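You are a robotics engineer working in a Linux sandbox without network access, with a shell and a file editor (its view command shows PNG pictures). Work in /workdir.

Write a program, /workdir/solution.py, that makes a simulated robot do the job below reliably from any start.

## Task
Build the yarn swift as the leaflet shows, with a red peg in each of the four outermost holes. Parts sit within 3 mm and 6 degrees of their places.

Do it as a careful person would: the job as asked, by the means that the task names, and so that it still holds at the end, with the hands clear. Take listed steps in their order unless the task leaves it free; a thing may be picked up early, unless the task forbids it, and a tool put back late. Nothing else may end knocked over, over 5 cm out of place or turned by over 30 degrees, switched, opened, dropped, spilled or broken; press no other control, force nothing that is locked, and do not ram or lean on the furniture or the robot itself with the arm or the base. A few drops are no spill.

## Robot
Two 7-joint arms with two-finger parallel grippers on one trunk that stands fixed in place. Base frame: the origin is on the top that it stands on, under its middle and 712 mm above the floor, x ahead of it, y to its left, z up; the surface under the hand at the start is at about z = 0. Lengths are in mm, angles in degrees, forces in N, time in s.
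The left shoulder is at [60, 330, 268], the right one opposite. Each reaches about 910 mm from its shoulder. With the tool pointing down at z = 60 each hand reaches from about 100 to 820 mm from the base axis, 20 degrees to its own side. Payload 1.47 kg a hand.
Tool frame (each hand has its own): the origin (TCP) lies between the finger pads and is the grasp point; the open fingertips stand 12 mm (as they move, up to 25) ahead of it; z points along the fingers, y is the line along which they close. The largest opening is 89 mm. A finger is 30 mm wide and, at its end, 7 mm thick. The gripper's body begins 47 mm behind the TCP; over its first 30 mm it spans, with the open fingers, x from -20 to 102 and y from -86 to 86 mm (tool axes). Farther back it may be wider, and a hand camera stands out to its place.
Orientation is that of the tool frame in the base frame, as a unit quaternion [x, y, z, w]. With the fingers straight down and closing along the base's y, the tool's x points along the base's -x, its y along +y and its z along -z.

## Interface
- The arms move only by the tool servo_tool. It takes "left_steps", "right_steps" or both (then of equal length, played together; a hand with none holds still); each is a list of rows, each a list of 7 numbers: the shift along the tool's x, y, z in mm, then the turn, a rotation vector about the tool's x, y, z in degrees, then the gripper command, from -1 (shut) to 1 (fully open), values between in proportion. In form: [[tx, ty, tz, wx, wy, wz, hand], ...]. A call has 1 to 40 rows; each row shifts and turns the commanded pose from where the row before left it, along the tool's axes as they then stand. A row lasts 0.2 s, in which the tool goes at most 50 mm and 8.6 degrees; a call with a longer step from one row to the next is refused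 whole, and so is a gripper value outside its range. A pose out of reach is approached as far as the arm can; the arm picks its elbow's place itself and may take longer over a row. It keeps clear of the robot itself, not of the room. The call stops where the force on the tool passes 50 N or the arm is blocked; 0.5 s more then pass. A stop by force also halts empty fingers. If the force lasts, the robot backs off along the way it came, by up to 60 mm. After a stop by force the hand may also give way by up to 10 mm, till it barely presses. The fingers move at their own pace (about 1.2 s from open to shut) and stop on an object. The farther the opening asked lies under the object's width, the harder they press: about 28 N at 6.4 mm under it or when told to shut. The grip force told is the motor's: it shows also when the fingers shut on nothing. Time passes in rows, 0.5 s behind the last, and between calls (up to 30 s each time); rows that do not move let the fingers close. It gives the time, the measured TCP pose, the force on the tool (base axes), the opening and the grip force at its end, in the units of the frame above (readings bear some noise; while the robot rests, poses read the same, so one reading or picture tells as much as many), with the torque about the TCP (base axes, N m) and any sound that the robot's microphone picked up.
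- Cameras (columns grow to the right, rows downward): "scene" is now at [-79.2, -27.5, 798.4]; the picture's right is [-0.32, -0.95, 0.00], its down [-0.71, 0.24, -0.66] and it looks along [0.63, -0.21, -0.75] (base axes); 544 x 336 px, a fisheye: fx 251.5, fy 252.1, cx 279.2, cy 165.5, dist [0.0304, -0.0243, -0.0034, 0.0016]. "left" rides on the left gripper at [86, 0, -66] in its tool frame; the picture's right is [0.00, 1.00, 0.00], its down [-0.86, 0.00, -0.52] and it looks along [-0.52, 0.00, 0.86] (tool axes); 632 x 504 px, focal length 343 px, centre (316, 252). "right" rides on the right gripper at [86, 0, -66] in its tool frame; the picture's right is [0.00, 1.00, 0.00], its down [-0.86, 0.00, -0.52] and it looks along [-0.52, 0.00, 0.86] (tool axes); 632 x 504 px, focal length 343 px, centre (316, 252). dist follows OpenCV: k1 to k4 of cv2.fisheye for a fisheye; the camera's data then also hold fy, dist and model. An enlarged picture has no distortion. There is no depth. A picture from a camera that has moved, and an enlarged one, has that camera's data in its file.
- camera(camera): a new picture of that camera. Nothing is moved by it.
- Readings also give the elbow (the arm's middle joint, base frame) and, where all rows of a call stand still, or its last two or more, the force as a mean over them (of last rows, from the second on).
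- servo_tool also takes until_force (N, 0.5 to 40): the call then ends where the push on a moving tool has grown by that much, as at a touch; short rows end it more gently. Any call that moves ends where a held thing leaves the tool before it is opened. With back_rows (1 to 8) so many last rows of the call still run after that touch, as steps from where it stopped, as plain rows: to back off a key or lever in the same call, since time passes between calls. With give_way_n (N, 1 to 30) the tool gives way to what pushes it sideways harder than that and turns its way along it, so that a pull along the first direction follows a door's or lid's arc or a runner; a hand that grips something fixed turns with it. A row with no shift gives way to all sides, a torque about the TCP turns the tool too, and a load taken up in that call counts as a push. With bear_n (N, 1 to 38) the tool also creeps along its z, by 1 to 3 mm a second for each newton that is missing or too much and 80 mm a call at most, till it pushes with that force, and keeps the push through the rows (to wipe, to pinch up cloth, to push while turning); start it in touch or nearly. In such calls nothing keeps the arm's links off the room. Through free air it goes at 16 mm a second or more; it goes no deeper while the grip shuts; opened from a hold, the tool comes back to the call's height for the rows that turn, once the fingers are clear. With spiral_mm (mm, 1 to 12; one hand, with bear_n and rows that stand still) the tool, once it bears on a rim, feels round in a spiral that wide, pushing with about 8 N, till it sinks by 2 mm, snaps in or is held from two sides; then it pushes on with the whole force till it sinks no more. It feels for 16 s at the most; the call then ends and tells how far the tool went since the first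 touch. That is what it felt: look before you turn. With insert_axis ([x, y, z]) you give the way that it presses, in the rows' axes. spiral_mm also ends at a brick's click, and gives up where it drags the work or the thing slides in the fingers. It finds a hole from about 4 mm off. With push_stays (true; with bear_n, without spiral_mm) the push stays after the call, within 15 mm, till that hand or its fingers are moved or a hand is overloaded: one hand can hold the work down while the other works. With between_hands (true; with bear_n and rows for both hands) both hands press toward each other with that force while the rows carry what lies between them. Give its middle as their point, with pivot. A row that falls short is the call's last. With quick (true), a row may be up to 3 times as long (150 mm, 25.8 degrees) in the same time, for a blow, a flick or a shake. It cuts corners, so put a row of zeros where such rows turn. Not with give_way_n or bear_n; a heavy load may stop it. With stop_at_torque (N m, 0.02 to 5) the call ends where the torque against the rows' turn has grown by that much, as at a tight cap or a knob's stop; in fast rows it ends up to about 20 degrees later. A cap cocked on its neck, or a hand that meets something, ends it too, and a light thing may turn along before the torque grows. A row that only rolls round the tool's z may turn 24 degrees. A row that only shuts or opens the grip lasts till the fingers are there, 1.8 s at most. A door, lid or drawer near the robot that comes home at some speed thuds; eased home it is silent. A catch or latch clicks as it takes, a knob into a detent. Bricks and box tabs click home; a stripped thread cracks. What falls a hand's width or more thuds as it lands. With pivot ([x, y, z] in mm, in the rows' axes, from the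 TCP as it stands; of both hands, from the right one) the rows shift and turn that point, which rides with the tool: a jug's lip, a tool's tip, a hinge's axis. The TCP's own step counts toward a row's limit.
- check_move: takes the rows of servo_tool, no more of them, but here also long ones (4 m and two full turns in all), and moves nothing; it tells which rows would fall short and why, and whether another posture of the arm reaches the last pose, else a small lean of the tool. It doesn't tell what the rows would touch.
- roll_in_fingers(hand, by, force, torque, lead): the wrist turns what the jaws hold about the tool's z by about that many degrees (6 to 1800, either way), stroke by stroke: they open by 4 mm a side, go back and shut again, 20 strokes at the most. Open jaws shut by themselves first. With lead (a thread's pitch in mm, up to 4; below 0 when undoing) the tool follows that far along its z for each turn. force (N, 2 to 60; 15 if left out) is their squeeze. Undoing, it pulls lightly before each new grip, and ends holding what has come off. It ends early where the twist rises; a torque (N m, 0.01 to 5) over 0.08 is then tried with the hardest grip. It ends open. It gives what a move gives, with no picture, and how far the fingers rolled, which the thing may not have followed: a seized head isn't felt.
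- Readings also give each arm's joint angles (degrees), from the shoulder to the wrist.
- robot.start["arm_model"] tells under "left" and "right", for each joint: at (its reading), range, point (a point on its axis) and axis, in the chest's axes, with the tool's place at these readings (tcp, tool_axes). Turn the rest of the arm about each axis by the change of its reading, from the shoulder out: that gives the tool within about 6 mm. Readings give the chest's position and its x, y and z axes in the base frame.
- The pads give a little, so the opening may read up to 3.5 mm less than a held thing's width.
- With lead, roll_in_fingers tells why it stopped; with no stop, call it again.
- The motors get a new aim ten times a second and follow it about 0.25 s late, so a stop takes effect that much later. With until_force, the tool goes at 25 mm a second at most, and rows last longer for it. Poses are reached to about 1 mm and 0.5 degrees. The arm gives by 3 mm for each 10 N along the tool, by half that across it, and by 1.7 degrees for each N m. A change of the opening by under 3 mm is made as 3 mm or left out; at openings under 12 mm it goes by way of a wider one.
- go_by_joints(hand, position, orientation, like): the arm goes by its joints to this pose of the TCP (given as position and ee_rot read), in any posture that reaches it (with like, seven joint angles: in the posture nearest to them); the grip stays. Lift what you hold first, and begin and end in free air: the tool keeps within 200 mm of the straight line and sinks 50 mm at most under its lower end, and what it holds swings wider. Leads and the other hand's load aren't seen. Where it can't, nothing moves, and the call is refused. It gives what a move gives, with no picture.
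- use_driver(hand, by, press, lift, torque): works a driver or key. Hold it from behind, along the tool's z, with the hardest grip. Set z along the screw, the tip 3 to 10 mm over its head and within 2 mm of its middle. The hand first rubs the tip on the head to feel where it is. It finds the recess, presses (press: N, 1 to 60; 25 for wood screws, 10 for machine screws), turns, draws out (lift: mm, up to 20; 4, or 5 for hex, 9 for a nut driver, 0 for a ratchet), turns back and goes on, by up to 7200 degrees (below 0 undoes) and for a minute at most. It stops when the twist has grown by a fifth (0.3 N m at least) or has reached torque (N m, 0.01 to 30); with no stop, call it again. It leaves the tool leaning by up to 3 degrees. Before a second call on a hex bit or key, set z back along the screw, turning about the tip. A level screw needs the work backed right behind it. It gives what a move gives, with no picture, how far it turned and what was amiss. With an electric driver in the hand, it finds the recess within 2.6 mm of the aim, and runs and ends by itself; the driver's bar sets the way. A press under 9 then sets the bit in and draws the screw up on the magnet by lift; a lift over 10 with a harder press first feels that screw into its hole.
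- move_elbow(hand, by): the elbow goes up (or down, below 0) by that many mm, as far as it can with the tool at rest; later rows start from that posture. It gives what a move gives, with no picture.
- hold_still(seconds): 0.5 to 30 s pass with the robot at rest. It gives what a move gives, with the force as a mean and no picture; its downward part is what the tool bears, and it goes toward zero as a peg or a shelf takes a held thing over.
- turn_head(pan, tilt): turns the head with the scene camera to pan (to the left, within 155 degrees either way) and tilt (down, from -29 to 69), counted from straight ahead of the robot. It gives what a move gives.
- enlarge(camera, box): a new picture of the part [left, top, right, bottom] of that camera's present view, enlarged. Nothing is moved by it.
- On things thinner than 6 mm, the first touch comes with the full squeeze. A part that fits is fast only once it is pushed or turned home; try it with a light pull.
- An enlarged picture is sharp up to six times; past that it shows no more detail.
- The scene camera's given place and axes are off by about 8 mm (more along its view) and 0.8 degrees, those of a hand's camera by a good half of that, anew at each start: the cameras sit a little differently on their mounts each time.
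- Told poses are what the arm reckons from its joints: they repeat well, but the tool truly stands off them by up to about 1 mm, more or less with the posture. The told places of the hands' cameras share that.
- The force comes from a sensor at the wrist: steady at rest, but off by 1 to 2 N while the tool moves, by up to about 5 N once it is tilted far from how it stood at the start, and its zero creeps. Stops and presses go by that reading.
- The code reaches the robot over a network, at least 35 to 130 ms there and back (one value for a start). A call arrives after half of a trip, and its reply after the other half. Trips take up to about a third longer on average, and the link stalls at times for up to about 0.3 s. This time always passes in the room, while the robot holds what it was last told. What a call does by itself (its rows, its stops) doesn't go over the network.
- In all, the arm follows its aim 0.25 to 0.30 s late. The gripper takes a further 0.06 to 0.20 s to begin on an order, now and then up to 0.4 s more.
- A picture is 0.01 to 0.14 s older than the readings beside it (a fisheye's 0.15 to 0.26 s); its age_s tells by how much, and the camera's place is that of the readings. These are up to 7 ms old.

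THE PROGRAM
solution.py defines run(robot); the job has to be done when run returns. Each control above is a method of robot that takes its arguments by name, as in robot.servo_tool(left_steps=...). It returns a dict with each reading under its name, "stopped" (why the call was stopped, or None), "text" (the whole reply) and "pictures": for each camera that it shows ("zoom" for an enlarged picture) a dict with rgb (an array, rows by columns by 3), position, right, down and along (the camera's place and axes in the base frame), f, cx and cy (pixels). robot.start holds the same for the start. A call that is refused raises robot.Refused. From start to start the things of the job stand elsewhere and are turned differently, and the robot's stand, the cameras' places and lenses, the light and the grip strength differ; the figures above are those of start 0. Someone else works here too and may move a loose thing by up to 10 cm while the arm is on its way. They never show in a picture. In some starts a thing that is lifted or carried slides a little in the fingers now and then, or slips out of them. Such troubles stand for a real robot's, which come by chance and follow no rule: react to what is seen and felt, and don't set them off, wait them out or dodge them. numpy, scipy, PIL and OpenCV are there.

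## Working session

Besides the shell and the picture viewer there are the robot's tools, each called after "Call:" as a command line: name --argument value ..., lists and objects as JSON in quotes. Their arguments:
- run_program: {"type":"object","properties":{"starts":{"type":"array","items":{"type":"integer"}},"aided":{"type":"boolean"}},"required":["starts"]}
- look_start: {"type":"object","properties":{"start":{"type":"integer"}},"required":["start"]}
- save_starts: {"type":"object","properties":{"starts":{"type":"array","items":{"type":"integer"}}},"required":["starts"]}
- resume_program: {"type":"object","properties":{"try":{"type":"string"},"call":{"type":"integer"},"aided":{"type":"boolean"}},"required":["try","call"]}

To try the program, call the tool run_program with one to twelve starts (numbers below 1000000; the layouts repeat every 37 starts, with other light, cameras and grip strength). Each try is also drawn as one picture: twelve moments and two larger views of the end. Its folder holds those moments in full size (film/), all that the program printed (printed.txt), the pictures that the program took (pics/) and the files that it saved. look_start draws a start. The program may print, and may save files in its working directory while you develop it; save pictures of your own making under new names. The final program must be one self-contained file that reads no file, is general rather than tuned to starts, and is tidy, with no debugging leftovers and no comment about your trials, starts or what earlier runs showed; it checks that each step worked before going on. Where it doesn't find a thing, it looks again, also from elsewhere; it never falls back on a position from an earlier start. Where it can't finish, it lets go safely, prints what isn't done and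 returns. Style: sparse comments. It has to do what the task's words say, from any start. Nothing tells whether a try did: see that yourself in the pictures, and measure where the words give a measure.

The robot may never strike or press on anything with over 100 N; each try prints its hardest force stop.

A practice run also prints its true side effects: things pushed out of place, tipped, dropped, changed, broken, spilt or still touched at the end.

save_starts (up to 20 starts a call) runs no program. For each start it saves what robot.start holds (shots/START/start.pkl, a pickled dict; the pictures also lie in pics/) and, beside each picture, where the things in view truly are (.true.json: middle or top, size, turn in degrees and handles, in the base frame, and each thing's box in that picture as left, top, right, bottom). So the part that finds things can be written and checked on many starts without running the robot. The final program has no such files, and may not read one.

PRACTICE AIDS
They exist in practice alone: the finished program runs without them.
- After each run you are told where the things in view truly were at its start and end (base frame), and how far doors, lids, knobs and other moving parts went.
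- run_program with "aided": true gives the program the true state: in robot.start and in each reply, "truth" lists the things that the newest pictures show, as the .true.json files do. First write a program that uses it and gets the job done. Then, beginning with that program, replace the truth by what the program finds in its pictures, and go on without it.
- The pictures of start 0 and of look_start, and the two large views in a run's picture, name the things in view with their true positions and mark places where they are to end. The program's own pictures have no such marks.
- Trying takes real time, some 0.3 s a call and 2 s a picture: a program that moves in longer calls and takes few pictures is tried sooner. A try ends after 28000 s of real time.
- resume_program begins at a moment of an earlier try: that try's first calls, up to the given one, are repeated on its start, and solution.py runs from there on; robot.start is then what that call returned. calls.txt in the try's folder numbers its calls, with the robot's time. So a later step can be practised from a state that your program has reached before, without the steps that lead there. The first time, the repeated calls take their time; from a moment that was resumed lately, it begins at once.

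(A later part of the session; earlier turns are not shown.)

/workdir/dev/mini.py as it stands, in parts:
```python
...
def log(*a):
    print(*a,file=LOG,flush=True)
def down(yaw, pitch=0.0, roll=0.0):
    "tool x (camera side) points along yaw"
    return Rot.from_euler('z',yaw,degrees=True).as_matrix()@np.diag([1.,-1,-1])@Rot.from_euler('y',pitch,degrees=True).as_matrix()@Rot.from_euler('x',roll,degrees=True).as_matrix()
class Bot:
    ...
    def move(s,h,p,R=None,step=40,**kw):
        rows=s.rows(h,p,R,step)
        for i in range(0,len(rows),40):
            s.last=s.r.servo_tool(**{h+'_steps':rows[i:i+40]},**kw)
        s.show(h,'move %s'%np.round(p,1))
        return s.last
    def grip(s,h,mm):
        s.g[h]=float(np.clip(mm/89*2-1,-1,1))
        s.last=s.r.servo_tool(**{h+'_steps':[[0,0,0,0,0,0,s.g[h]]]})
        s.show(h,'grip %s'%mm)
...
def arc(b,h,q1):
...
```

View /workdir/pics/a.png

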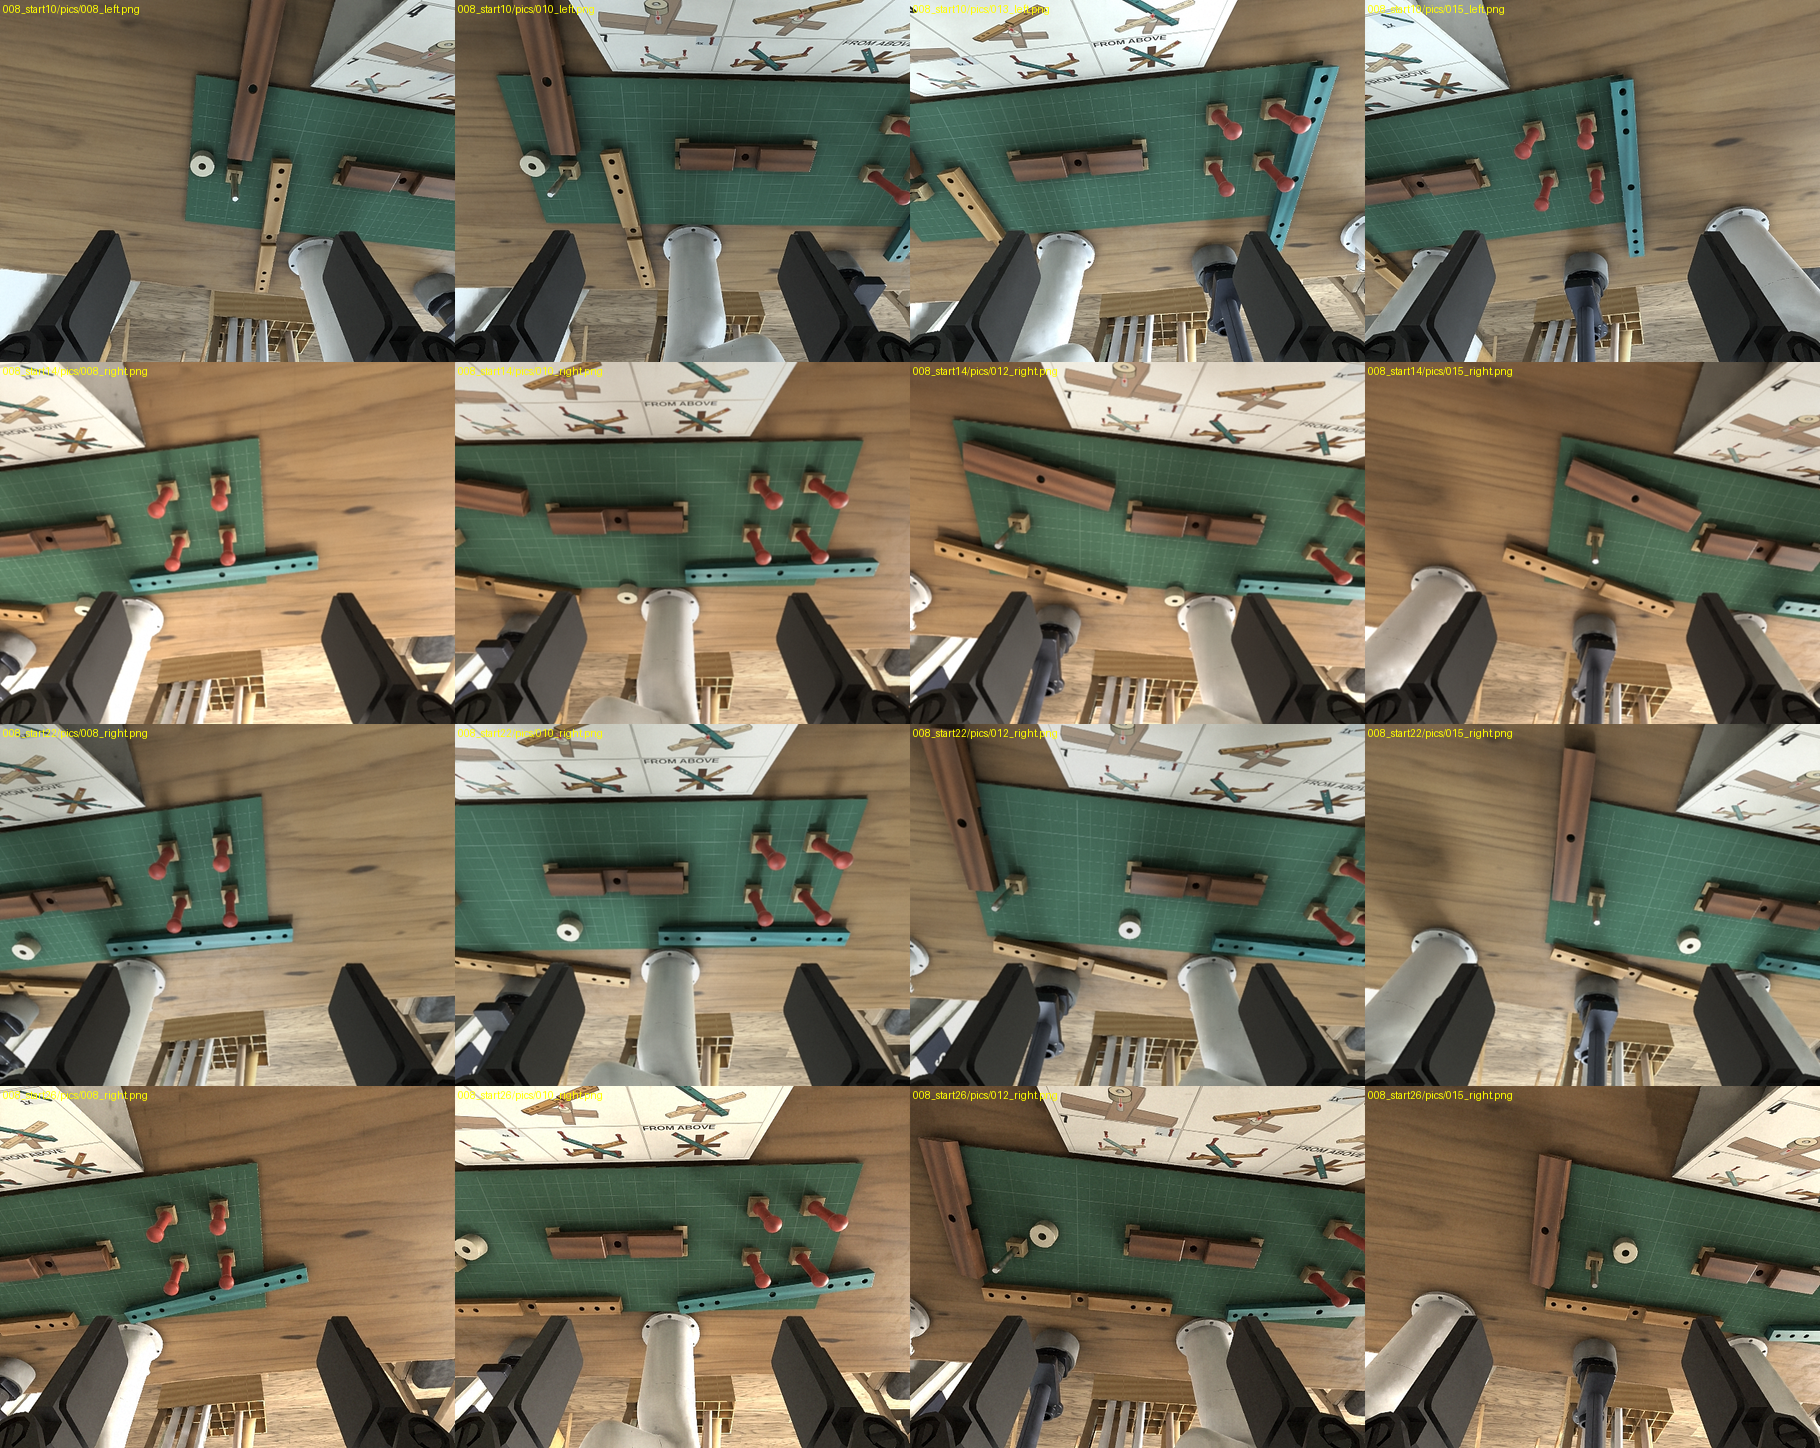

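```bash
mkdir -p /workdir/src; cd /workdir; cat > src/a_geometry.py <<'E'
"""Builds the yarn swift: cross foot, spindle, collar, plain arm, teal arm, four pegs.

Poses are 4x4 matrices in the base frame; lengths are in mm, angles in degrees.
"""
import itertools
from functools import cached_property

import cv2
import numpy as np
from scipy.spatial.transform import Rotation


# ---------------------------------------------------------------- geometry

def frame(axes, origin):
    T = np.eye(4)
    T[:3, :3], T[:3, 3] = axes, origin
    return T


def shift(x=0.0, y=0.0, z=0.0):
    return frame(np.eye(3), (x, y, z))


def turn(x=0.0, y=0.0, z=0.0):
    return twist((0, 0, 0, x, y, z))


def twist(v):
    return frame(cv2.Rodrigues(np.radians(np.array(v[3:6], float)))[0], v[:3])


def untwist(T):
    return np.r_[T[:3, 3], Rotation.from_matrix(T[:3, :3]).as_rotvec(degrees=True)]


def inv(T):
    return frame(T[:3, :3].T, -T[:3, :3].T @ T[:3, 3])


def apply(T, points):
    return np.asarray(points) @ np.swapaxes(T[..., :3, :3], -1, -2) + (
        T[:3, 3] if T.ndim == 2 else T[..., None, :3, 3])


def norm(v):
    return np.sqrt(np.einsum("...i,...i->...", v, v))


def unit(v):
    return v / np.maximum(norm(v), 1e-9)[..., None]


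def wrap(angle, period=360.0):
    return (angle + period / 2) % period - period / 2


def heading(v):
    return np.degrees(np.arctan2(v[1], v[0]))


def angle(a, b):
    return np.degrees(np.arccos(np.clip(np.dot(a, b), -1, 1)))


def spread(low, high, pitch):
    n = max(1, int(round(abs(high - low) / pitch)))
    return low + (high - low) * (np.arange(n) + 0.5) / n


UP = np.array([0.0, 0.0, 1.0])


class Solid:
    """A box, or a cylinder along its z."""

    def __init__(self, pose, half, is_round=False):
        self.pose, self.half, self.is_round = pose, np.array(half, float), is_round

    def moved(self, T):
        return Solid(T @ self.pose, self.half, self.is_round)

    def distance(self, points):
        q = np.abs(apply(inv(self.pose), points))
        if self.is_round:
            q = np.stack([norm(q[..., :2]), q[..., 2]], -1) - self.half[1:]
        else:
            q = q - self.half
        return norm(np.maximum(q, 0)) + np.minimum(q.max(-1), 0)

    def hides(self, points, eye, grow=0.0):
        to_local = inv(self.pose)
        e = apply(to_local, eye)
        d = apply(to_local, points) - e + 1e-7
        half = self.half + grow
        a, b = (-half - e) / d, (half - e) / d
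        near, far = np.minimum(a, b), np.maximum(a, b)
        if self.is_round:
            dd = norm(d[..., :2]) ** 2
            mid = -(d[..., :2] @ e[:2]) / dd
            root = mid ** 2 - (e[:2] @ e[:2] - half[0] ** 2) / dd
            root = np.sign(root) * np.sqrt(np.abs(root))
            near[..., :2], far[..., :2] = (mid - root)[..., None], (mid + root)[..., None]
        return np.maximum(near.max(-1), 0) < np.minimum(far.min(-1), 1)


def box(x, y, z):
    low, high = np.array([x, y, z], float).T
    return Solid(shift(*(low + high) / 2), np.abs(high - low) / 2)


def post(x, y, radius, z):
    return Solid(shift(x, y, (z[0] + z[1]) / 2), (radius, radius, abs(z[1] - z[0]) / 2), True)


def surface(solid, pitch):
    """Points all over a solid, its edges included."""
    axes = [np.linspace(-h, h, int(np.ceil(2 * h / pitch)) + 1) for h in solid.half]
    grid = np.stack(np.meshgrid(*axes), -1).reshape(-1, 3)
    grid = grid[(np.abs(grid) > solid.half - 1e-6).any(1)]
    if solid.is_round:
        grid[:, :2] = unit(grid[:, :2]) * np.abs(grid[:, :2]).max(1)[:, None]
    return apply(solid.pose, grid)

E
cat > src/b_shapes.py <<'E'

# ---------------------------------------------------------------- the kit

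X, Y, Z = np.eye(3)


def line_edge(a, b, first, second, pitch=4.0):
    """Samples of an edge: point, tangent and the normals of its two faces."""
    a, b = np.array(a, float), np.array(b, float)
    length = norm(b - a)
    return [(a + (b - a) * s / length, unit(b - a), first, second)
            for s in spread(1, length - 1, pitch)]


def ring_edge(centre, radius, normal, count=20):
    return [(centre + radius * (np.cos(a) * X + np.sin(a) * Y), np.cos(a) * Y - np.sin(a) * X,
             normal, normal) for a in np.arange(count) * 2 * np.pi / count]


def facing(edges, eye):
    sight = unit(eye - edges[:, 0])
    return np.einsum("nki,ni->nk", edges[:, 2:], sight)


class Bar:
    """A bar along x with a half lap in its middle, open to +z (lap=1) or -z (lap=-1)."""

    is_round = False

    def __init__(self, colour, size, lap, bore, peg_holes=()):
        self.colour, self.half, self.lap = colour, np.array(size) / 2, lap
        l, w, h = self.half
        gap, bevel = w + 0.5, 2.5
        top = lap * Z
        self.solids = [box((-l, -gap), (-w, w), (-h, h)), box((gap, l), (-w, w), (-h, h)),
                       box((-gap - 1, gap + 1), (-w, w), (0, -lap * h))]
        edges = []
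        for s in (-1, 1):
            edges += line_edge((-l, s * w, -lap * h), (l, s * w, -lap * h), s * Y, -top)
            edges += line_edge((-gap, s * w, 0), (gap, s * w, 0), s * Y, top)
            edges += line_edge((s * gap, -w, 0), (s * gap, w, 0), top, top)
            x = s * (gap + bevel)
            edges += line_edge((x, -w, lap * h), (x, w, lap * h), top, top)
            for t in (-1, 1):
                edges += line_edge((x, t * w, lap * h), (s * l, t * w, lap * h), t * Y, top)
                edges += line_edge((s * l, -w, t * h), (s * l, w, t * h), s * X, t * Z, 2)
                edges += line_edge((s * l, t * w, -h), (s * l, t * w, h), s * X, t * Y, 2)
                edges += line_edge((s * gap, t * w, 0), (s * gap, t * w, lap * (h - bevel)),
                                   -s * X, t * Y, 2)
        holes = [(0 * Z, bore / 2, top), (-h * top, bore / 2, -top)]
        holes += [(s * x * X + t * h * Z, 5.1, t * Z)
                  for x in peg_holes for s in (-1, 1) for t in (-1, 1)]
        for hole in holes:
            edges += ring_edge(*hole)
        self.edges = np.array(edges)
        self.holes = np.array([(centre, normal) for centre, _, normal in holes])

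    def outline(self, eye):
        edges = self.edges[facing(self.edges, eye).max(1) > 0.05]
        hidden = np.any([s.hides(edges[:, 0], eye, -0.6) for s in self.solids], 0)
        return edges[~hidden, 0], edges[~hidden, 1]


class Turned:
    """A turned part along z, given by its profile of (radius, z) from the bottom up."""

    is_round = True

    def __init__(self, colour, profile, solids, bore=0.0):
        self.colour, self.profile, self.solids = colour, np.array(profile, float), solids
        r, z = self.profile.T
        self.half = np.array([r.max(), r.max(), z.max()])
        closed = np.vstack([(0, z[0]), self.profile, (0, z[-1])])
        along = unit(np.diff(closed, axis=0))
        normals = along[:, ::-1] * (1, -1)
        rims = []
        for (radius, height), below, above in zip(self.profile, normals, normals[1:]):
            for point, tangent, _, _ in ring_edge(height * Z, radius, Z, int(12 + 2 * radius)):
                out = unit(point * (1, 1, 0))
                rims.append((point, tangent, below[0] * out + below[1] * Z,
                             above[0] * out + above[1] * Z))
        holes = [(z[0] * Z, -Z), (z[-1] * Z, Z)] if bore else []
        for centre, normal in holes:
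            rims += ring_edge(centre, bore / 2, normal)
        self.holes = np.array(holes).reshape(-1, 2, 3)
        self.edges = np.array(rims)
        self.flanks = np.array([(*(a + (b - a) * s / norm(b - a)), *normal)
                                for a, b, normal in zip(self.profile, self.profile[1:], normals[1:])
                                for s in spread(0, norm(b - a), 2.0)])

    def outline(self, eye):
        faces = facing(self.edges, eye)
        sharp = np.einsum("ni,ni->n", self.edges[:, 2], self.edges[:, 3])
        crease = (sharp < 0.6) | (sharp > 0.9999)
        rims = self.edges[(faces.max(1) > 0) & ((faces.min(1) < 0) | crease)]
        r, z, nr, nz = self.flanks.T
        cosine = (r - nz * (eye[2] - z) / nr) / max(norm(eye[:2]), 1e-6)
        seen = np.abs(cosine) < 1
        points, tangents = [rims[:, 0]], [rims[:, 1]]
        for side in (-1, 1):
            a = np.arctan2(eye[1], eye[0]) + side * np.arccos(np.clip(cosine, -1, 1))
            points.append(np.stack([r * np.cos(a), r * np.sin(a), z], 1)[seen])
            tangents.append(np.stack([-nz * np.cos(a), -nz * np.sin(a), nr], 1)[seen])
        points, tangents = np.vstack(points), np.vstack(tangents)
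        ray = points[:, None] + unit(eye - points)[:, None] * np.arange(1.5, 100, 2)[:, None]
        limit = np.interp(ray[..., 2], self.profile[:, 1], self.profile[:, 0], -1, -1)
        free = (norm(ray[..., :2]) > limit - 0.2).all(1)
        return points[free], tangents[free]


class Lines:
    """Fixed edges, or painted lines if bright."""

    def __init__(self, edges, bright=False):
        self.edges, self.bright = np.array(edges), bright

    def outline(self, eye):
        edges = self.edges[facing(self.edges, eye).max(1) > 0.05]
        return edges[:, 0], edges[:, 1]


def rectangle(x, y, half_x, half_y, z, pitch):
    corners = [(x + a * half_x, y + b * half_y, z) for a, b in ((1, 1), (1, -1), (-1, -1), (-1, 1))]
    return [e for i in range(4) for e in line_edge(corners[i - 1], corners[i], Z, Z, pitch)]


PEG_HOLES = (105, 135, 165)
BOTTOM_FOOT = Bar("brown", (220, 40, 24), 1, 12.8)
CROSS_FOOT = Bar("brown", (220, 40, 24), -1, 12.8)
PLAIN_ARM = Bar("beech", (360, 32, 18), 1, 12.8, PEG_HOLES)
TEAL_ARM = Bar("teal", (360, 32, 18), -1, 12.8, PEG_HOLES)
COLLAR = Turned("cream", [(20, -11), (20, 11)], [post(0, 0, 20, (-11, 11))], bore=13)
SPINDLE = Turned("steel", [(4, -44), (6, -40), (6, 37), (3.6, 44)], [post(0, 0, 6, (-44, 44))])
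PEG = Turned("red", [(3.3, -46), (4.6, -43), (4.6, -31), (10, -31), (10, -26), (8, -16), (8, 27),
                     (11, 36), (11, 41), (7, 46)],
             [post(0, 0, 4.6, (-46, -31)), post(0, 0, 11, (-31, 46))])

MAT_TOP = 6.0
MAT_EDGE = Lines(rectangle(0, 0, 140, 380, MAT_TOP, 6))
JIG = shift(20, 0, 18) @ turn(z=90)
SPINDLE_STAND = shift(-10, 300, 50)
PEG_STANDS = [shift(x, y, 53) for y in (-230, -315) for x in (-10, 80)]

E
cat > src/c_vision.py <<'E'

# ---------------------------------------------------------------- measuring in pictures

CAMERA_MOUNT = frame([[0, -0.8558, -0.5173], [1, 0, 0], [0, -0.5173, 0.8558]], (86.4, 0, -66))


def finger_reach(opening):
    """How far the fingertips stand ahead of the TCP."""
    return np.sqrt(55.0 ** 2 - (opening / 2 - 9) ** 2) - 30


def finger_solids(opening):
    tip, y = finger_reach(opening), opening / 2
    solids = []
    for s in (-1, 1):
        solids += [box((-15, 15), (s * y, s * (y + 6.5)), (tip - 42, tip)),
                   box((-9, 9), (s * (y + 5), s * (y + 14)), (tip - 40, tip - 7)),
                   box((-14, 14), (s * (y + 1), s * (y + 19)), (-47, tip - 37))]
    return solids


class View:
    """A hand camera's picture. The lens holds that camera's mount error and focal error."""

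    def __init__(self, picture, lens, opening):
        self.rgb, self.lens, self.opening = np.asarray(picture["rgb"], np.uint8), lens, opening
        axes = np.column_stack([picture[k] for k in ("right", "down", "along")])
        self.told = frame(Rotation.from_matrix(axes).as_matrix(), picture["position"])
        self.f = picture["f"]
        self.centre = np.array([picture["cx"], picture["cy"]]) - 0.5
        self.size = np.array(self.rgb.shape[1::-1])

    @property
    def pose(self):
        return self.told @ twist(self.lens)

    @property
    def tool(self):
        return self.told @ inv(CAMERA_MOUNT)

    @cached_property
    def smooth(self):
        return cv2.GaussianBlur(self.rgb.astype(np.float32), (0, 0), 0.7)

    def project(self, points):
        q = apply(inv(self.pose), points)
        n = q[..., :2] / np.maximum(q[..., 2:], 1.0)
        n = n * (1 + self.lens[7] / 100 * np.minimum(norm(n)[..., None] ** 2, 2))
        return n * self.f * (1 + self.lens[6] / 100) + self.centre + self.lens[8:10] * self.f / 342.8

    def inside(self, pixels, border=3):
        return ((pixels > border) & (pixels < self.size - 1 - border)).all(-1)

    def sees(self, points, others=()):
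        seen = self.inside(self.project(points))
        eye, tool = self.pose[:3, 3], self.tool
        for solid in finger_solids(self.opening):
            seen[seen] = ~solid.moved(tool).hides(points[seen], eye, 1.0)
        for solid in others:
            seen[seen] = ~solid.hides(points[seen], eye, -0.5)
        return seen

    def outline(self, shape, pose, others=()):
        """The visible edge points of a shape, with their pixels and normals in the picture."""
        points, tangents = shape.outline(apply(inv(pose), self.pose[:3, 3]))
        seen = self.sees(apply(pose, points), others)
        points, tangents = points[seen], tangents[seen]
        pixels = self.project(apply(pose, points))
        along = unit(self.project(apply(pose, points + 0.1 * tangents)) - pixels)
        return points, pixels, along[:, ::-1] * (1, -1)

    def offsets(self, pixels, normals, reach, bright=False):
        """How far along each normal the picture has an edge; nan where it has none."""
        if not len(pixels):
            return np.zeros(0)
        steps = np.arange(-np.ceil(reach) - 2.5, np.ceil(reach) + 2.6, 0.5)
        sideways = normals[:, ::-1] * (1, -1)
        profile = 0
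        for side in (-1.5, 0, 1.5):
            at = ((pixels + side * sideways)[:, None] + steps[:, None] * normals[:, None])
            profile = profile + cv2.remap(self.smooth, at.astype(np.float32), None,
                                          cv2.INTER_CUBIC, borderMode=cv2.BORDER_REPLICATE) / 3
        if bright:
            grey = profile.sum(2)
            strength = (grey[:, 4:-4] - (grey[:, :-8] + grey[:, 8:]) / 2) / 2
            strength *= np.abs(grey[:, :-8] - grey[:, 8:]) < 2 * strength + 6
            strength = np.maximum(strength, 0)
        else:
            strength = norm(profile[:, 5:-3] - profile[:, 3:-5])
        steps = steps[5:-5]
        a, b, c = strength[:, :-2], strength[:, 1:-1], strength[:, 2:]
        merit = np.sqrt(b) * ((b >= a) & (b > c) & (b > 3)) * np.exp(-(steps / reach) ** 2)
        rows, best = np.arange(len(pixels)), merit.argmax(1)
        a, b, c = a[rows, best], b[rows, best], c[rows, best]
        fine = 0.25 * (a - c) / np.minimum(a - 2 * b + c, -1e-6)
        return np.where(merit[rows, best] > 0, steps[best] + fine, np.nan)


def adjust(layout, sigma, reaches):
    """Robust least squares on edges.

    layout(x) lists (view, shape, pose, solids that may hide it) for the parameters x;
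    sigma is the spread expected of each parameter, 0 for a fixed one.
    """
    sigma = np.array(sigma, float)
    free = np.flatnonzero(sigma)
    x = np.zeros(len(sigma))
    for reach in reaches:
        matches = []
        for view, shape, pose, others in layout(x):
            points, pixels, normals = view.outline(shape, pose, others)
            offset = view.offsets(pixels, normals, reach, getattr(shape, "bright", False))
            ok = np.isfinite(offset)
            matches.append((points[ok], (pixels + offset[:, None] * normals)[ok], normals[ok]))

        def residuals(at):
            return np.concatenate([
                ((view.project(apply(pose, points)) - pixels) * normals).sum(1)
                for (view, _, pose, _), (points, pixels, normals) in zip(layout(at), matches)])

        r = residuals(x)
        J = np.stack([(residuals(x + 0.01 * np.eye(len(x))[i]) - r) / 0.01 for i in free], 1)
        step = np.zeros(len(free))
        for scale in (0.6, 0.4, 0.25, 0.2, 0.2):
            weight = 1 / (1 + ((r + J @ step) / (scale * reach + 0.1)) ** 2) ** 2
            weight /= max(1.0, reach / 3) ** 2
            step = -np.linalg.solve((J.T * weight) @ J + np.diag(sigma[free] ** -2),
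                                    (J.T * weight) @ r + x[free] / sigma[free] ** 2)
        x[free] += step
    layout(x)
    return x


def fit(shape, pose, views, sigma, reaches=(8, 5, 3, 2, 2), others=(), axes=np.eye(3), about=None):
    """The pose nearby that matches the pictures; sigma refers to the given axes and point."""
    pivot = frame(axes, pose[:3, 3] if about is None else about)

    def posed(x):
        return pivot @ twist(x) @ inv(pivot) @ pose

    return posed(adjust(lambda x: [(v, shape, posed(x), others) for v in views], sigma, reaches))

E
cat > dev/common.py <<'E'
import glob,pickle,sys,time,os
src=''.join(open(f).read() for f in sorted(glob.glob('/workdir/src/[a-y]_*.py')))
open('/tmp/all.py','w').write(src)
exec(compile(src,'/tmp/all.py','exec'))
np.set_printoptions(precision=2,suppress=True,linewidth=170)
def overlay(view,items,scale=2,crop=None):
    im=cv2.resize(view.rgb,None,fx=scale,fy=scale,interpolation=cv2.INTER_CUBIC)
    for it in items:
        shape,pose=it[:2]; others=it[2] if len(it)>2 else ()
        _,px,_=view.outline(shape,pose,others)
        for u in px:
            cv2.circle(im,tuple(int(round(v*16)) for v in ((u+.5)*scale-.5)),14,(255,0,255),-1,cv2.LINE_AA,4)
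    if crop is not None: im=im[int(crop[1]*scale):int(crop[3]*scale),int(crop[0]*scale):int(crop[2]*scale)]
    return im
def save(ims,name='/workdir/pics/a.png',cols=2):
    h=max(i.shape[0] for i in ims);w=max(i.shape[1] for i in ims)
    M=np.zeros((h*((len(ims)+cols-1)//cols),w*cols,3),'u1')
    for k,i in enumerate(ims): M[k//cols*h:k//cols*h+i.shape[0],k%cols*w:k%cols*w+i.shape[1]]=i
    cv2.imwrite(name,M[...,::-1])
E
cat > dev/cal1.py <<'E'
exec(open('/workdir/dev/common.py').read())
acc=[]
for s in (1,2,3,5,10,12,14,16,19,22,26,30):
    D=pickle.load(open(f'runs/008_start{s}/data.pkl','rb'))
    yb=min(t['centre'][1] for t in D[-2]['truth'] if t['name']=='swift peg')+315
    lens=np.zeros(10); V=[View(d['pic'],lens,89) for d in D if d['tag'] in('survey','cal')]
    B0=shift(265,yb,0)
    def layout(x):
        lens[:]=x[:10]; B=B0@twist(x[10:16])
        return [(v,sh,B@T,()) for v in V for sh,T in [(MAT_EDGE,np.eye(4)),(BOTTOM_FOOT,JIG)]+[(PEG,p) for p in PEG_STANDS]]
    t=time.time()
    x=adjust(layout,[5,5,5,1,1,1,2,2,3,3, 3,3,0,0,0,1],(10,6,4,3,2,2))
    B=B0@twist(x[10:16])
    print(s,x,round(time.time()-t,1))
    gx,gy=np.meshgrid(np.arange(-145,145,.25),np.arange(-385,385,.25),indexing='ij')
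    P=apply(B,np.stack([gx,gy,0*gx+6],-1))
    for v in V[4:]:
        im=cv2.remap(v.smooth,v.project(P).astype('f4'),None,cv2.INTER_CUBIC)
        m=cv2.erode(((im[...,1]>im[...,0]*1.25)&(im[...,1]>im[...,2]*1.03)).astype('u1'),np.ones((21,21)))
        g=im.sum(2); g=(g-cv2.GaussianBlur(g,(0,0),5))*m
        acc.append((g.sum(1),m.sum(1),g.sum(0),m.sum(0)))
from scipy.signal import find_peaks
for k,o in ((0,-145),(2,-385)):
    p=sum(a[k] for a in acc)/(sum(a[k+1] for a in acc)+1)
    i=find_peaks(p,height=3,distance=30)[0]
    c=o+.25*(i+.5*(p[i-1]-p[i+1])/(p[i-1]-2*p[i]+p[i+1])); print(c,'\n',np.diff(c),'\n',p[i], np.polyfit(np.arange(len(c)),c,1))
E
python3 dev/cal1.py
```

```text
1 [-0.34 -2.16 -2.75  0.21 -0.34 -0.01 -0.14  0.3   0.18 -0.95  0.31 -1.52  0.    0.    0.    0.01] 0.5
2 [ 1.08 -4.7  -7.07 -0.51  0.32  0.64 -0.2   0.47  0.68  1.    1.31 -0.69  0.    0.    0.   -0.01] 0.6
3 [-1.49  2.79  7.45  0.34  0.43  0.57 -0.11  0.18 -0.4   0.52 -0.74  0.16  0.    0.    0.    0.02] 0.6
5 [ 0.67  0.64 -5.57 -0.17  0.22  0.13 -0.07  0.38 -0.64  0.37  0.4  -0.29  0.    0.    0.   -0.05] 0.5
10 [-0.26  1.7   1.67 -0.06  0.29 -0.37 -0.23  0.1   0.11  1.28  1.12 -1.23  0.    0.    0.   -0.06] 0.6
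12 [ 0.53  2.78  3.41  0.11 -0.13 -0.01 -0.27  0.38 -0.58  1.16  0.41 -0.02  0.    0.    0.   -0.06] 0.6
14 [-0.17  1.65 -0.6   0.04  0.12 -0.21  0.05  0.13  0.06  1.5  -0.73 -0.39  0.    0.    0.   -0.03] 0.5
16 [ 0.63 -5.24  0.48  0.06 -0.1   0.   -0.54  0.36 -0.2   0.92 -0.13  0.94  0.    0.    0.   -0.04] 0.5
19 [ 4.04  1.28  7.22 -0.08 -0.05 -0.18 -0.19  0.57  0.62  0.45 -0.72  0.02  0.    0.    0.   -0.01] 0.5
22 [-1.23 -2.42  5.16 -0.69  0.19  0.   -0.04  0.39  0.3   1.19  1.44  0.    0.    0.    0.   -0.07] 0.5
26 [ 2.01  2.16 -1.18  0.17  0.18 -0.26  0.11  0.07 -0.07  1.41 -0.3  -0.81  0.    0.    0.    0.06] 0.5
30 [ 1.84 -1.8  -5.32 -0.31  0.39  0.02 -0.11  0.03 -0.39  1.11  0.63  0.01  0.    0.    0.   -0.06] 0.5
[-120.86 -100.09  -80.48  -60.43  -39.92  -20.58   -0.3    20.19   39.81   59.9    80.19  100.    120.07  138.91] 
 [20.77 19.61 20.05 20.52 19.34 20.28 20.49 19.61 20.09 20.29 19.81 20.08 18.84] 
 [14.38  8.65 10.86 12.85 15.4  27.6  15.75 14.48 16.21 13.56 25.27 13.5  12.77 10.98] [  20.02 -120.38]
[-360.7  -340.88 -320.65 -300.75 -280.47 -260.36 -240.27 -220.19 -200.05 -179.97 -159.9  -139.95 -120.13 -100.52  -80.55  -60.69  -40.09  -20.79   -0.87   19.3    39.45
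   59.66   79.74   99.59  119.88  139.98  160.09  180.2   199.76  220.44  240.39  260.25  280.09  300.05  320.11  340.15  360.17] 
 [19.82 20.23 19.9  20.27 20.11 20.1  20.08 20.14 20.08 20.08 19.95 19.82 19.61 19.97 19.86 20.6  19.29 19.92 20.17 20.15 20.21 20.08 19.85 20.29 20.09 20.11 20.12 19.56
 20.68 19.96 19.85 19.85 19.96 20.05 20.05 20.02] 
 [ 4.32  4.96  5.91 10.09  9.77  9.01  7.22  7.69 15.3   6.76  5.52  4.9   3.68 15.34  3.91  4.75  8.45  5.39 10.36  8.87 11.49 14.95 18.41 20.47 16.38 15.58 13.64 11.79
 24.39  7.75  6.03  4.84  4.89 16.15  6.    7.05  8.  ] [  20.02 -360.61]/tmp/all.py:221: RuntimeWarning: divide by zero encountered in divide
  cosine = (r - nz * (eye[2] - z) / nr) / max(norm(eye[:2]), 1e-6)
```

```bash
cd /workdir; cat dev/mini.py > solution.py; cat >> solution.py <<'E'
def run(robot):
    b=Bot(robot); D=[]
    def st(): return {k:v for k,v in b.last.items() if k not in('pictures','truth','text')}
    def snap(h,tag=''):
        r=robot.camera(camera=h)
        D.append(dict(cam=h,tag=tag,pic=r['pictures'][h],truth=r.get('truth'),state=st())); return r['pictures'][h]
    def zoom(h,p,X,half,tag):
        D.append(dict(cam=h,tag=tag,pic=b.zoom(h,p,X,half),state=st()))
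    yb=-250
    h='left'
    b.move(h,[400,-25,300])
    arc(b,h,[0,280,300,0])
    for dy,z,psi in ((200,330,30),(0,300,30),(200,170,0),(200,150,130),(200,150,-100)):
        arc(b,h,at(h,300,yb+dy,z,psi)); p=snap(h,'cal')
    arc(b,h,[0,280,300,0])
    h='right'
    for dy,z,psi in ((-200,330,0),(0,330,0),(200,150,-110),(150,170,0),(200,150,110),(-200,200,110)):
        arc(b,h,at(h,300,yb+dy,z,psi)); p=snap(h,'cal')
    def look(X,tag,psi,z,half,dx=0):
        q=at(h,X[0]+dx,X[1],z,psi); arc(b,h,q); p=snap(h,'cal'); zoom(h,p,X,half,tag)
    look([173,-750,24],'teal',0,100,70); look([128,-592,24],'teal',60,100,70)
    look([345,-565,53],'peg',0,130,90,100)
    arc(b,h,at(h,300,-480,150,0))
    look([285,-250,18],'bottom',0,80,90); look([204,-283,20],'collar',0,100,60,40)
    look([152,-70,15],'plain',0,80,90,30)
    arc(b,h,at(h,300,-50,130,0));look([364,90,30],'cross',-60,120,60)
    look([255,50,50],'spindle',-60,115,90,90)
    b.grip(h,40); arc(b,h,at(h,255,50,150,-60)); b.move(h,[255,50,90]); b.grip(h,0); b.move(h,[255,50,160],step=15)
    arc(b,h,at(h,300,-100,160,-44)); p=snap(h,'held spindle'); zoom(h,p,[300,-100,120],90,'held spindle')
    arc(b,'left',at('left',300,200,250,110))
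    b.move('left',[300,120,200],down(90,-45)); p=snap('left','x'); zoom('left',p,[300,-100,110],55,'side spindle')
    b.move('left',[300,250,230],down(90,-45))
    arc(b,h,at(h,255,50,150,-60));b.move(h,[255,50,92],step=5,until_force=5); b.grip(h,45); b.move(h,[255,50,160])
    arc(b,h,at(h,345,-480,160,0)); b.move(h,[345,-480,90]); b.grip(h,0); b.move(h,[345,-480,190],step=15)
    arc(b,h,at(h,300,-100,160,-44)); p=snap(h,'held peg'); zoom(h,p,[300,-100,130],110,'held peg')
    b.move('left',[300,120,200],down(90,-45)); p=snap('left','x'); zoom('left',p,[300,-100,110],55,'side peg')
    for d in [(0.5,0,0)]*4+[(0,0,2)]*2+[(0,0.5,0)]*3+[(0,0,2),(0,0,-2),(0,0,2),(0,0,-2)]:
        b.last=robot.servo_tool(right_steps=[[*d,0,0,0,-1]]*(5 if d[2] else 1)); log(d,b.last['right_position'],b.last['right_contact_force'])
    pickle.dump(D,open('data.pkl','wb'))
E
```

```text
(no output)
```

Call:
run_program --starts '[1]' --aided true

```text
start 1: the program ran to its end; ended at 139 s after 91 calls; force stops 0; side effects: swift peg2 is still touched; picture: runs/009_start1/film.png
truly, at the start (base frame, mm): swift cross foot middle [364.0, 90.0, 18.0], turned -114.0 degrees; swift spindle middle [255.0, 50.0, 50.0], turned -90.0 degrees; swift collar middle [204.0, -283.0, 17.0], turned -179.0 degrees; plain swift arm middle [152.0, -70.0, 15.0], turned -105.0 degrees; teal swift arm middle [128.0, -592.0, 15.0], turned -74.0 degrees; swift peg middle [255.0, -480.0, 53.0], turned -90.0 degrees; swift peg middle [255.0, -565.0, 53.0], turned -90.0 degrees; swift peg middle [345.0, -480.0, 53.0], turned -90.0 degrees; swift peg middle [345.0, -565.0, 53.0], turned -90.0 degrees; jute pouch middle [635.0, 7.0, 310.0], turned -90.0 degrees; twine roll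 middle [623.0, -233.0, 246.0], turned -90.0 degrees; twine roll middle [623.0, -233.0, 322.0], turned -90.0 degrees; yarn swift leaflet middle [510.0, -250.0, 133.0], turned -90.0 degrees; big clear tub middle [623.0, -297.0, 296.0], turned -90.0 degrees; twine roll middle [623.0, -297.0, 246.0], turned -90.0 degrees; twine roll middle [623.0, -297.0, 322.0], turned -90.0 degrees
truly, at the end (base frame, mm): swift cross foot middle [364.0, 90.0, 18.0], turned -114.0 degrees; swift spindle middle [256.0, 49.0, 50.0], turned -92.0 degrees; swift collar middle [204.0, -283.0, 17.0], turned -179.0 degrees; plain swift arm middle [152.0, -70.0, 15.0], turned -105.0 degrees; teal swift arm middle [128.0, -592.0, 15.0], turned -74.0 degrees; swift peg middle [255.0, -480.0, 53.0], turned -90.0 degrees; swift peg middle [255.0, -565.0, 53.0], turned -90.0 degrees; swift peg middle [303.0, -102.0, 102.0], turned -63.0 degrees; swift peg middle [345.0, -565.0, 53.0], turned -90.0 degrees; swift bottom foot middle [285.0, -250.0, 18.0], turned -90.0 degrees; swift project board middle [265.0, -250.0, 14.0], turned -90.0 degrees; yarn swift leaflet middle [510.0, -250.0, 133.0], turned -90.0 degrees; felt pen middle [613.0, 36.0, 298.0], turned -100.0 degrees; felt pen middle [612.0, 20.0, 302.0], turned -99.0 degrees; felt pen middle [612.0, 5.0, 302.0], turned 50.0 degrees; twine roll middle [623.0, -233.0, 246.0], turned -90.0 degrees
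truly, parts that move: left socket flap turns from 0 (shut) to 95 (open) degrees: -0 at the start, -0 to -0 on the way, -0 at the end
```

```bash
cd /workdir; d=$(ls -d runs/*|tail -1); tail -13 $d/log.txt; grep -v 'None {"[a-z]* joints allow a turn about the tool.s z of": [^}:]*}$' $d/log.txt | grep open | cut -c1-400; grep '^grip' $d/log.txt | cut -c1-170
```

```text
(0.5, 0, 0) [300.3, -100.3, 157.6] [0.0, -0.2, 0.1]
(0.5, 0, 0) [301.6, -99.7, 157.6] [0.2, 0.0, 0.1]
(0.5, 0, 0) [301.6, -99.8, 157.6] [0.5, 0.0, -0.1]
(0.5, 0, 0) [302.6, -100.2, 157.4] [-0.1, 0.2, -0.1]
(0, 0, 2) [302.7, -100.0, 148.1] [0.1, -0.1, 0.1]
(0, 0, 2) [302.4, -100.2, 137.6] [0.2, 0.1, 0.3]
(0, 0.5, 0) [302.6, -100.1, 138.0] [0.1, 0.0, 0.1]
(0, 0.5, 0) [302.0, -100.9, 137.7] [0.4, 0.1, 0.2]
(0, 0.5, 0) [302.1, -100.9, 137.7] [0.3, -0.1, 0.2]
(0, 0, 2) [302.5, -101.6, 128.2] [0.2, 0.0, -0.1]
(0, 0, -2) [302.5, -101.1, 138.5] [0.3, 0.1, 0.0]
(0, 0, 2) [302.4, -101.4, 127.9] [0.1, 0.0, 0.4]
(0, 0, -2) [302.2, -101.4, 138.2] [0.3, 0.1, 0.0]
grip 40 86.0 right [344.9, 50.1, 115.0] [0.998, -0.061, 0.001, 0.001] F [0.0, 0.0, 0.1] T [-0.01, 0.0, 0.01] open 39.6 0.1 [-0.3, 16.9, 55.5, 124.3, -19.2, 47.6, 74.2] No
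grip 0 90.4 right [254.5, 49.6, 89.8] [1.0, 0.025, -0.001, 0.0] F [-0.1, 0.8, 0.0] T [0.01, 0.01, 0.0] open 11.9 25.3 [-3.9, 12.2, 66.6, 136.1, -17.2, 40.4, 72.7] None {"
grip 45 107.8 right [255.1, 49.5, 92.4] [1.0, 0.025, -0.001, -0.002] F [0.2, 0.1, 0.3] T [-0.02, 0.02, 0.0] open 44.9 0.0 [-6.7, 12.6, 69.4, 136.1, -18.0, 40.6, 73.2] Non
grip 0 116.1 right [344.8, -479.6, 89.4] [0.971, -0.239, -0.002, 0.0] F [-0.1, 0.0, 0.1] T [-0.02, -0.01, 0.0] open 21.1 24.5 [-42.0, -14.5, 15.2, 157.2, 6.1, 37.1, -4.5]
```

```bash
cd /workdir; python3 - <<'E'
import re
s=open('src/b_shapes.py').read()
s=s.replace("""                                for s in spread(0, norm(b - a), 2.0)])""","""                                for s in spread(0, norm(b - a), 2.0) if normal[0] > 0.1])""")
s=s.replace("""JIG = shift""","""MAT_GRID = Lines([((x + d, y, MAT_TOP), X, Z, Z) for x in range(-120, 120, 20)
                  for y in range(-360, 361, 20) for d in (7, 13)] +
                 [((x, y + d, MAT_TOP), Y, Z, Z) for x in range(-120, 121, 20)
                  for y in range(-360, 360, 20) for d in (7, 13)], bright=True)
JIG = shift""")
open('src/b_shapes.py','w').write(s)
s=open('src/c_vision.py').read()
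s=s.replace("""        n = n * (1 + self.lens[7] / 100 * np.minimum(norm(n)[..., None] ** 2, 2))
        return n * self.f * (1 + self.lens[6] / 100) + self.centre + self.lens[8:10] * self.f / 342.8
""","""        return n * self.f * (1 + self.lens[6] / 100) + self.centre
""")
open('src/c_vision.py','w').write(s)
E
cat > dev/dim.py <<'E'
exec(open('/workdir/dev/common.py').read())
D=pickle.load(open('runs/009_start1/data.pkl','rb'))
L={'left':np.zeros(7),'right':np.zeros(7)}
for d in D: d['v']=View(d['pic'],L[d['cam']],d['state'][d['cam']+'_opening'])
B0=shift(265,-250,0)
for h in L:
    V=[d['v'] for d in D if d['cam']==h and d['tag']=='cal']
    def layout(x):
        L[h][:]=l0+x[:7]; B=B0@twist(x[7:])
        return [(v,sh,B@T,()) for v in V for sh,T in things]
    things=[(MAT_EDGE,np.eye(4)),(BOTTOM_FOOT,JIG)]
    for re in ((10,6,4,3),(3,2,1.5,1.5)):
        l0=L[h].copy()
        x=adjust(layout,[5,5,5,1,1,1,0.5, 3,3,0,0,0,1],re); B0=B0@twist(x[7:]); things=[(MAT_GRID,np.eye(4))]
        print(h,L[h],untwist(B0))
    for v in V: print('   ',untwist(inv(B0)@fit(MAT_GRID,B0,[v],[3,3,3,0,0,0],(3,2,1.5)))[:3],v.tool[:3,3])
T0={'teal':(TEAL_ARM,shift(128,-592,15)@turn(z=-74)),'peg':(PEG,shift(345,-565,53)),'bottom':(BOTTOM_FOOT,B0@JIG),'collar':(COLLAR,shift(204,-283,17)),'plain':(PLAIN_ARM,shift(152,-70,15)@turn(z=-105)),'cross':(CROSS_FOOT,shift(364,90,18)@turn(z=-114)),'spindle':(SPINDLE,shift(255,50,50)),'side spindle':(SPINDLE,shift(300,-100,120)),'side peg':(PEG,shift(300,-100,123)),'held spindle':(SPINDLE,shift(300,-100,120)),'held peg':(PEG,shift(300,-100,123))}
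ims=[]
for d in D:
    if d['tag'] in T0 and d['pic']['f']>400:
        sh,T=T0[d['tag']]; v=d['v']
        T=fit(sh,T,[v],[2,2,0.5 if ' ' not in d['tag'] else 2,1,1,1],(15,10,6,4,3,3)); print(d['tag'],untwist(T)); d['T']=T
        ims.append(overlay(v,[(sh,T)],1))
if __name__=='__main__': save(ims,cols=3)
E
python3 dev/dim.py
```

```text
left [-0.19  2.55 -5.75  0.39 -0.15  0.05 -2.29] [ 264.69 -251.61    0.      0.      0.     -0.13]
left [  1.54   0.83 -14.34   0.19  -0.47  -0.04   0.17] [ 265.24 -251.26    0.      0.      0.      0.04]
    [ 0.08 -0.18 -0.01] [297.21 -50.11 328.51]
    [-0.07  0.04 -0.36] [ 299.72 -250.84  297.06]
    [-0.01  0.04 -0.17] [298.98 -50.46 166.99]
    [-0.03  0.11  0.18] [299.21 -52.12 147.22]
    [-0.39  0.12  0.54] [300.1  -51.21 148.18]
right [-0.01 -2.21 -2.3   0.06 -0.42 -0.07 -0.14] [ 265.38 -251.38    0.      0.      0.      0.01]
right [-0.09 -2.03 -2.16  0.11 -0.42 -0.1   0.02] [ 265.18 -251.49    0.      0.      0.      0.05]
    [-0.   -0.11  0.11] [ 298.97 -451.65  331.26]
    [ 0.06 -0.46 -0.13] [ 299.98 -250.55  329.85]
    [ 0.05  0.36 -0.33] [298.7  -49.87 149.4 ]
    [-0.06  0.34  0.08] [ 300.6  -101.47  170.92]
    [0.04 0.74 1.06] [300.18 -51.07 149.91]
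    [-0.2  -0.57  0.67] [ 301.99 -451.34  198.77]
    [-0.53 -0.8   0.83] [ 173.   -751.07   99.45]
    [-0.25 -0.38  0.53] [ 129.55 -593.24   98.21]
    [ 0.14  0.18 -0.43] [ 444.56 -564.64  130.44]
    [0.11 0.13 0.21] [ 283.99 -251.06   80.51]
    [-0.01 -0.32 -0.02] [ 245.17 -283.72   99.35]
    [-0.15  1.04  0.69] [181.48 -71.1   80.68]
    [-0.64  1.09 -1.29] [363.77  89.19 119.47]
    [-0.68  0.96 -1.05] [344.73  48.73 114.97]
teal [ 127.69 -592.75   15.32    0.45    0.47  -74.33]
teal [ 127.47 -593.72   13.6     1.06   -1.25  -74.07]
peg [ 346.08 -566.22   52.62    0.28    0.22    0.  ]
bottom [ 284.89 -251.08   17.6    -0.78   -0.44   90.28]
collar [ 204.19 -284.65   17.1    -0.34    1.89   -0.  ]
plain [ 151.43  -71.69   13.92    0.46   -0.11 -105.31]
cross [ 363.1    90.31   17.17    0.25    0.36 -114.32]
spindle [254.82  49.46  50.24   0.28   0.36  -0.  ]
held spindle [ 300.66 -101.43  117.99    0.65   -0.34    0.  ]
side spindle [300.6  -99.46 119.21  -0.56  -0.46  -0.  ]
held peg [ 300.33 -100.86  121.06   -0.57   -1.18   -0.  ]
side peg [ 301.22 -100.13  120.96    0.21    0.19    0.  ]
```

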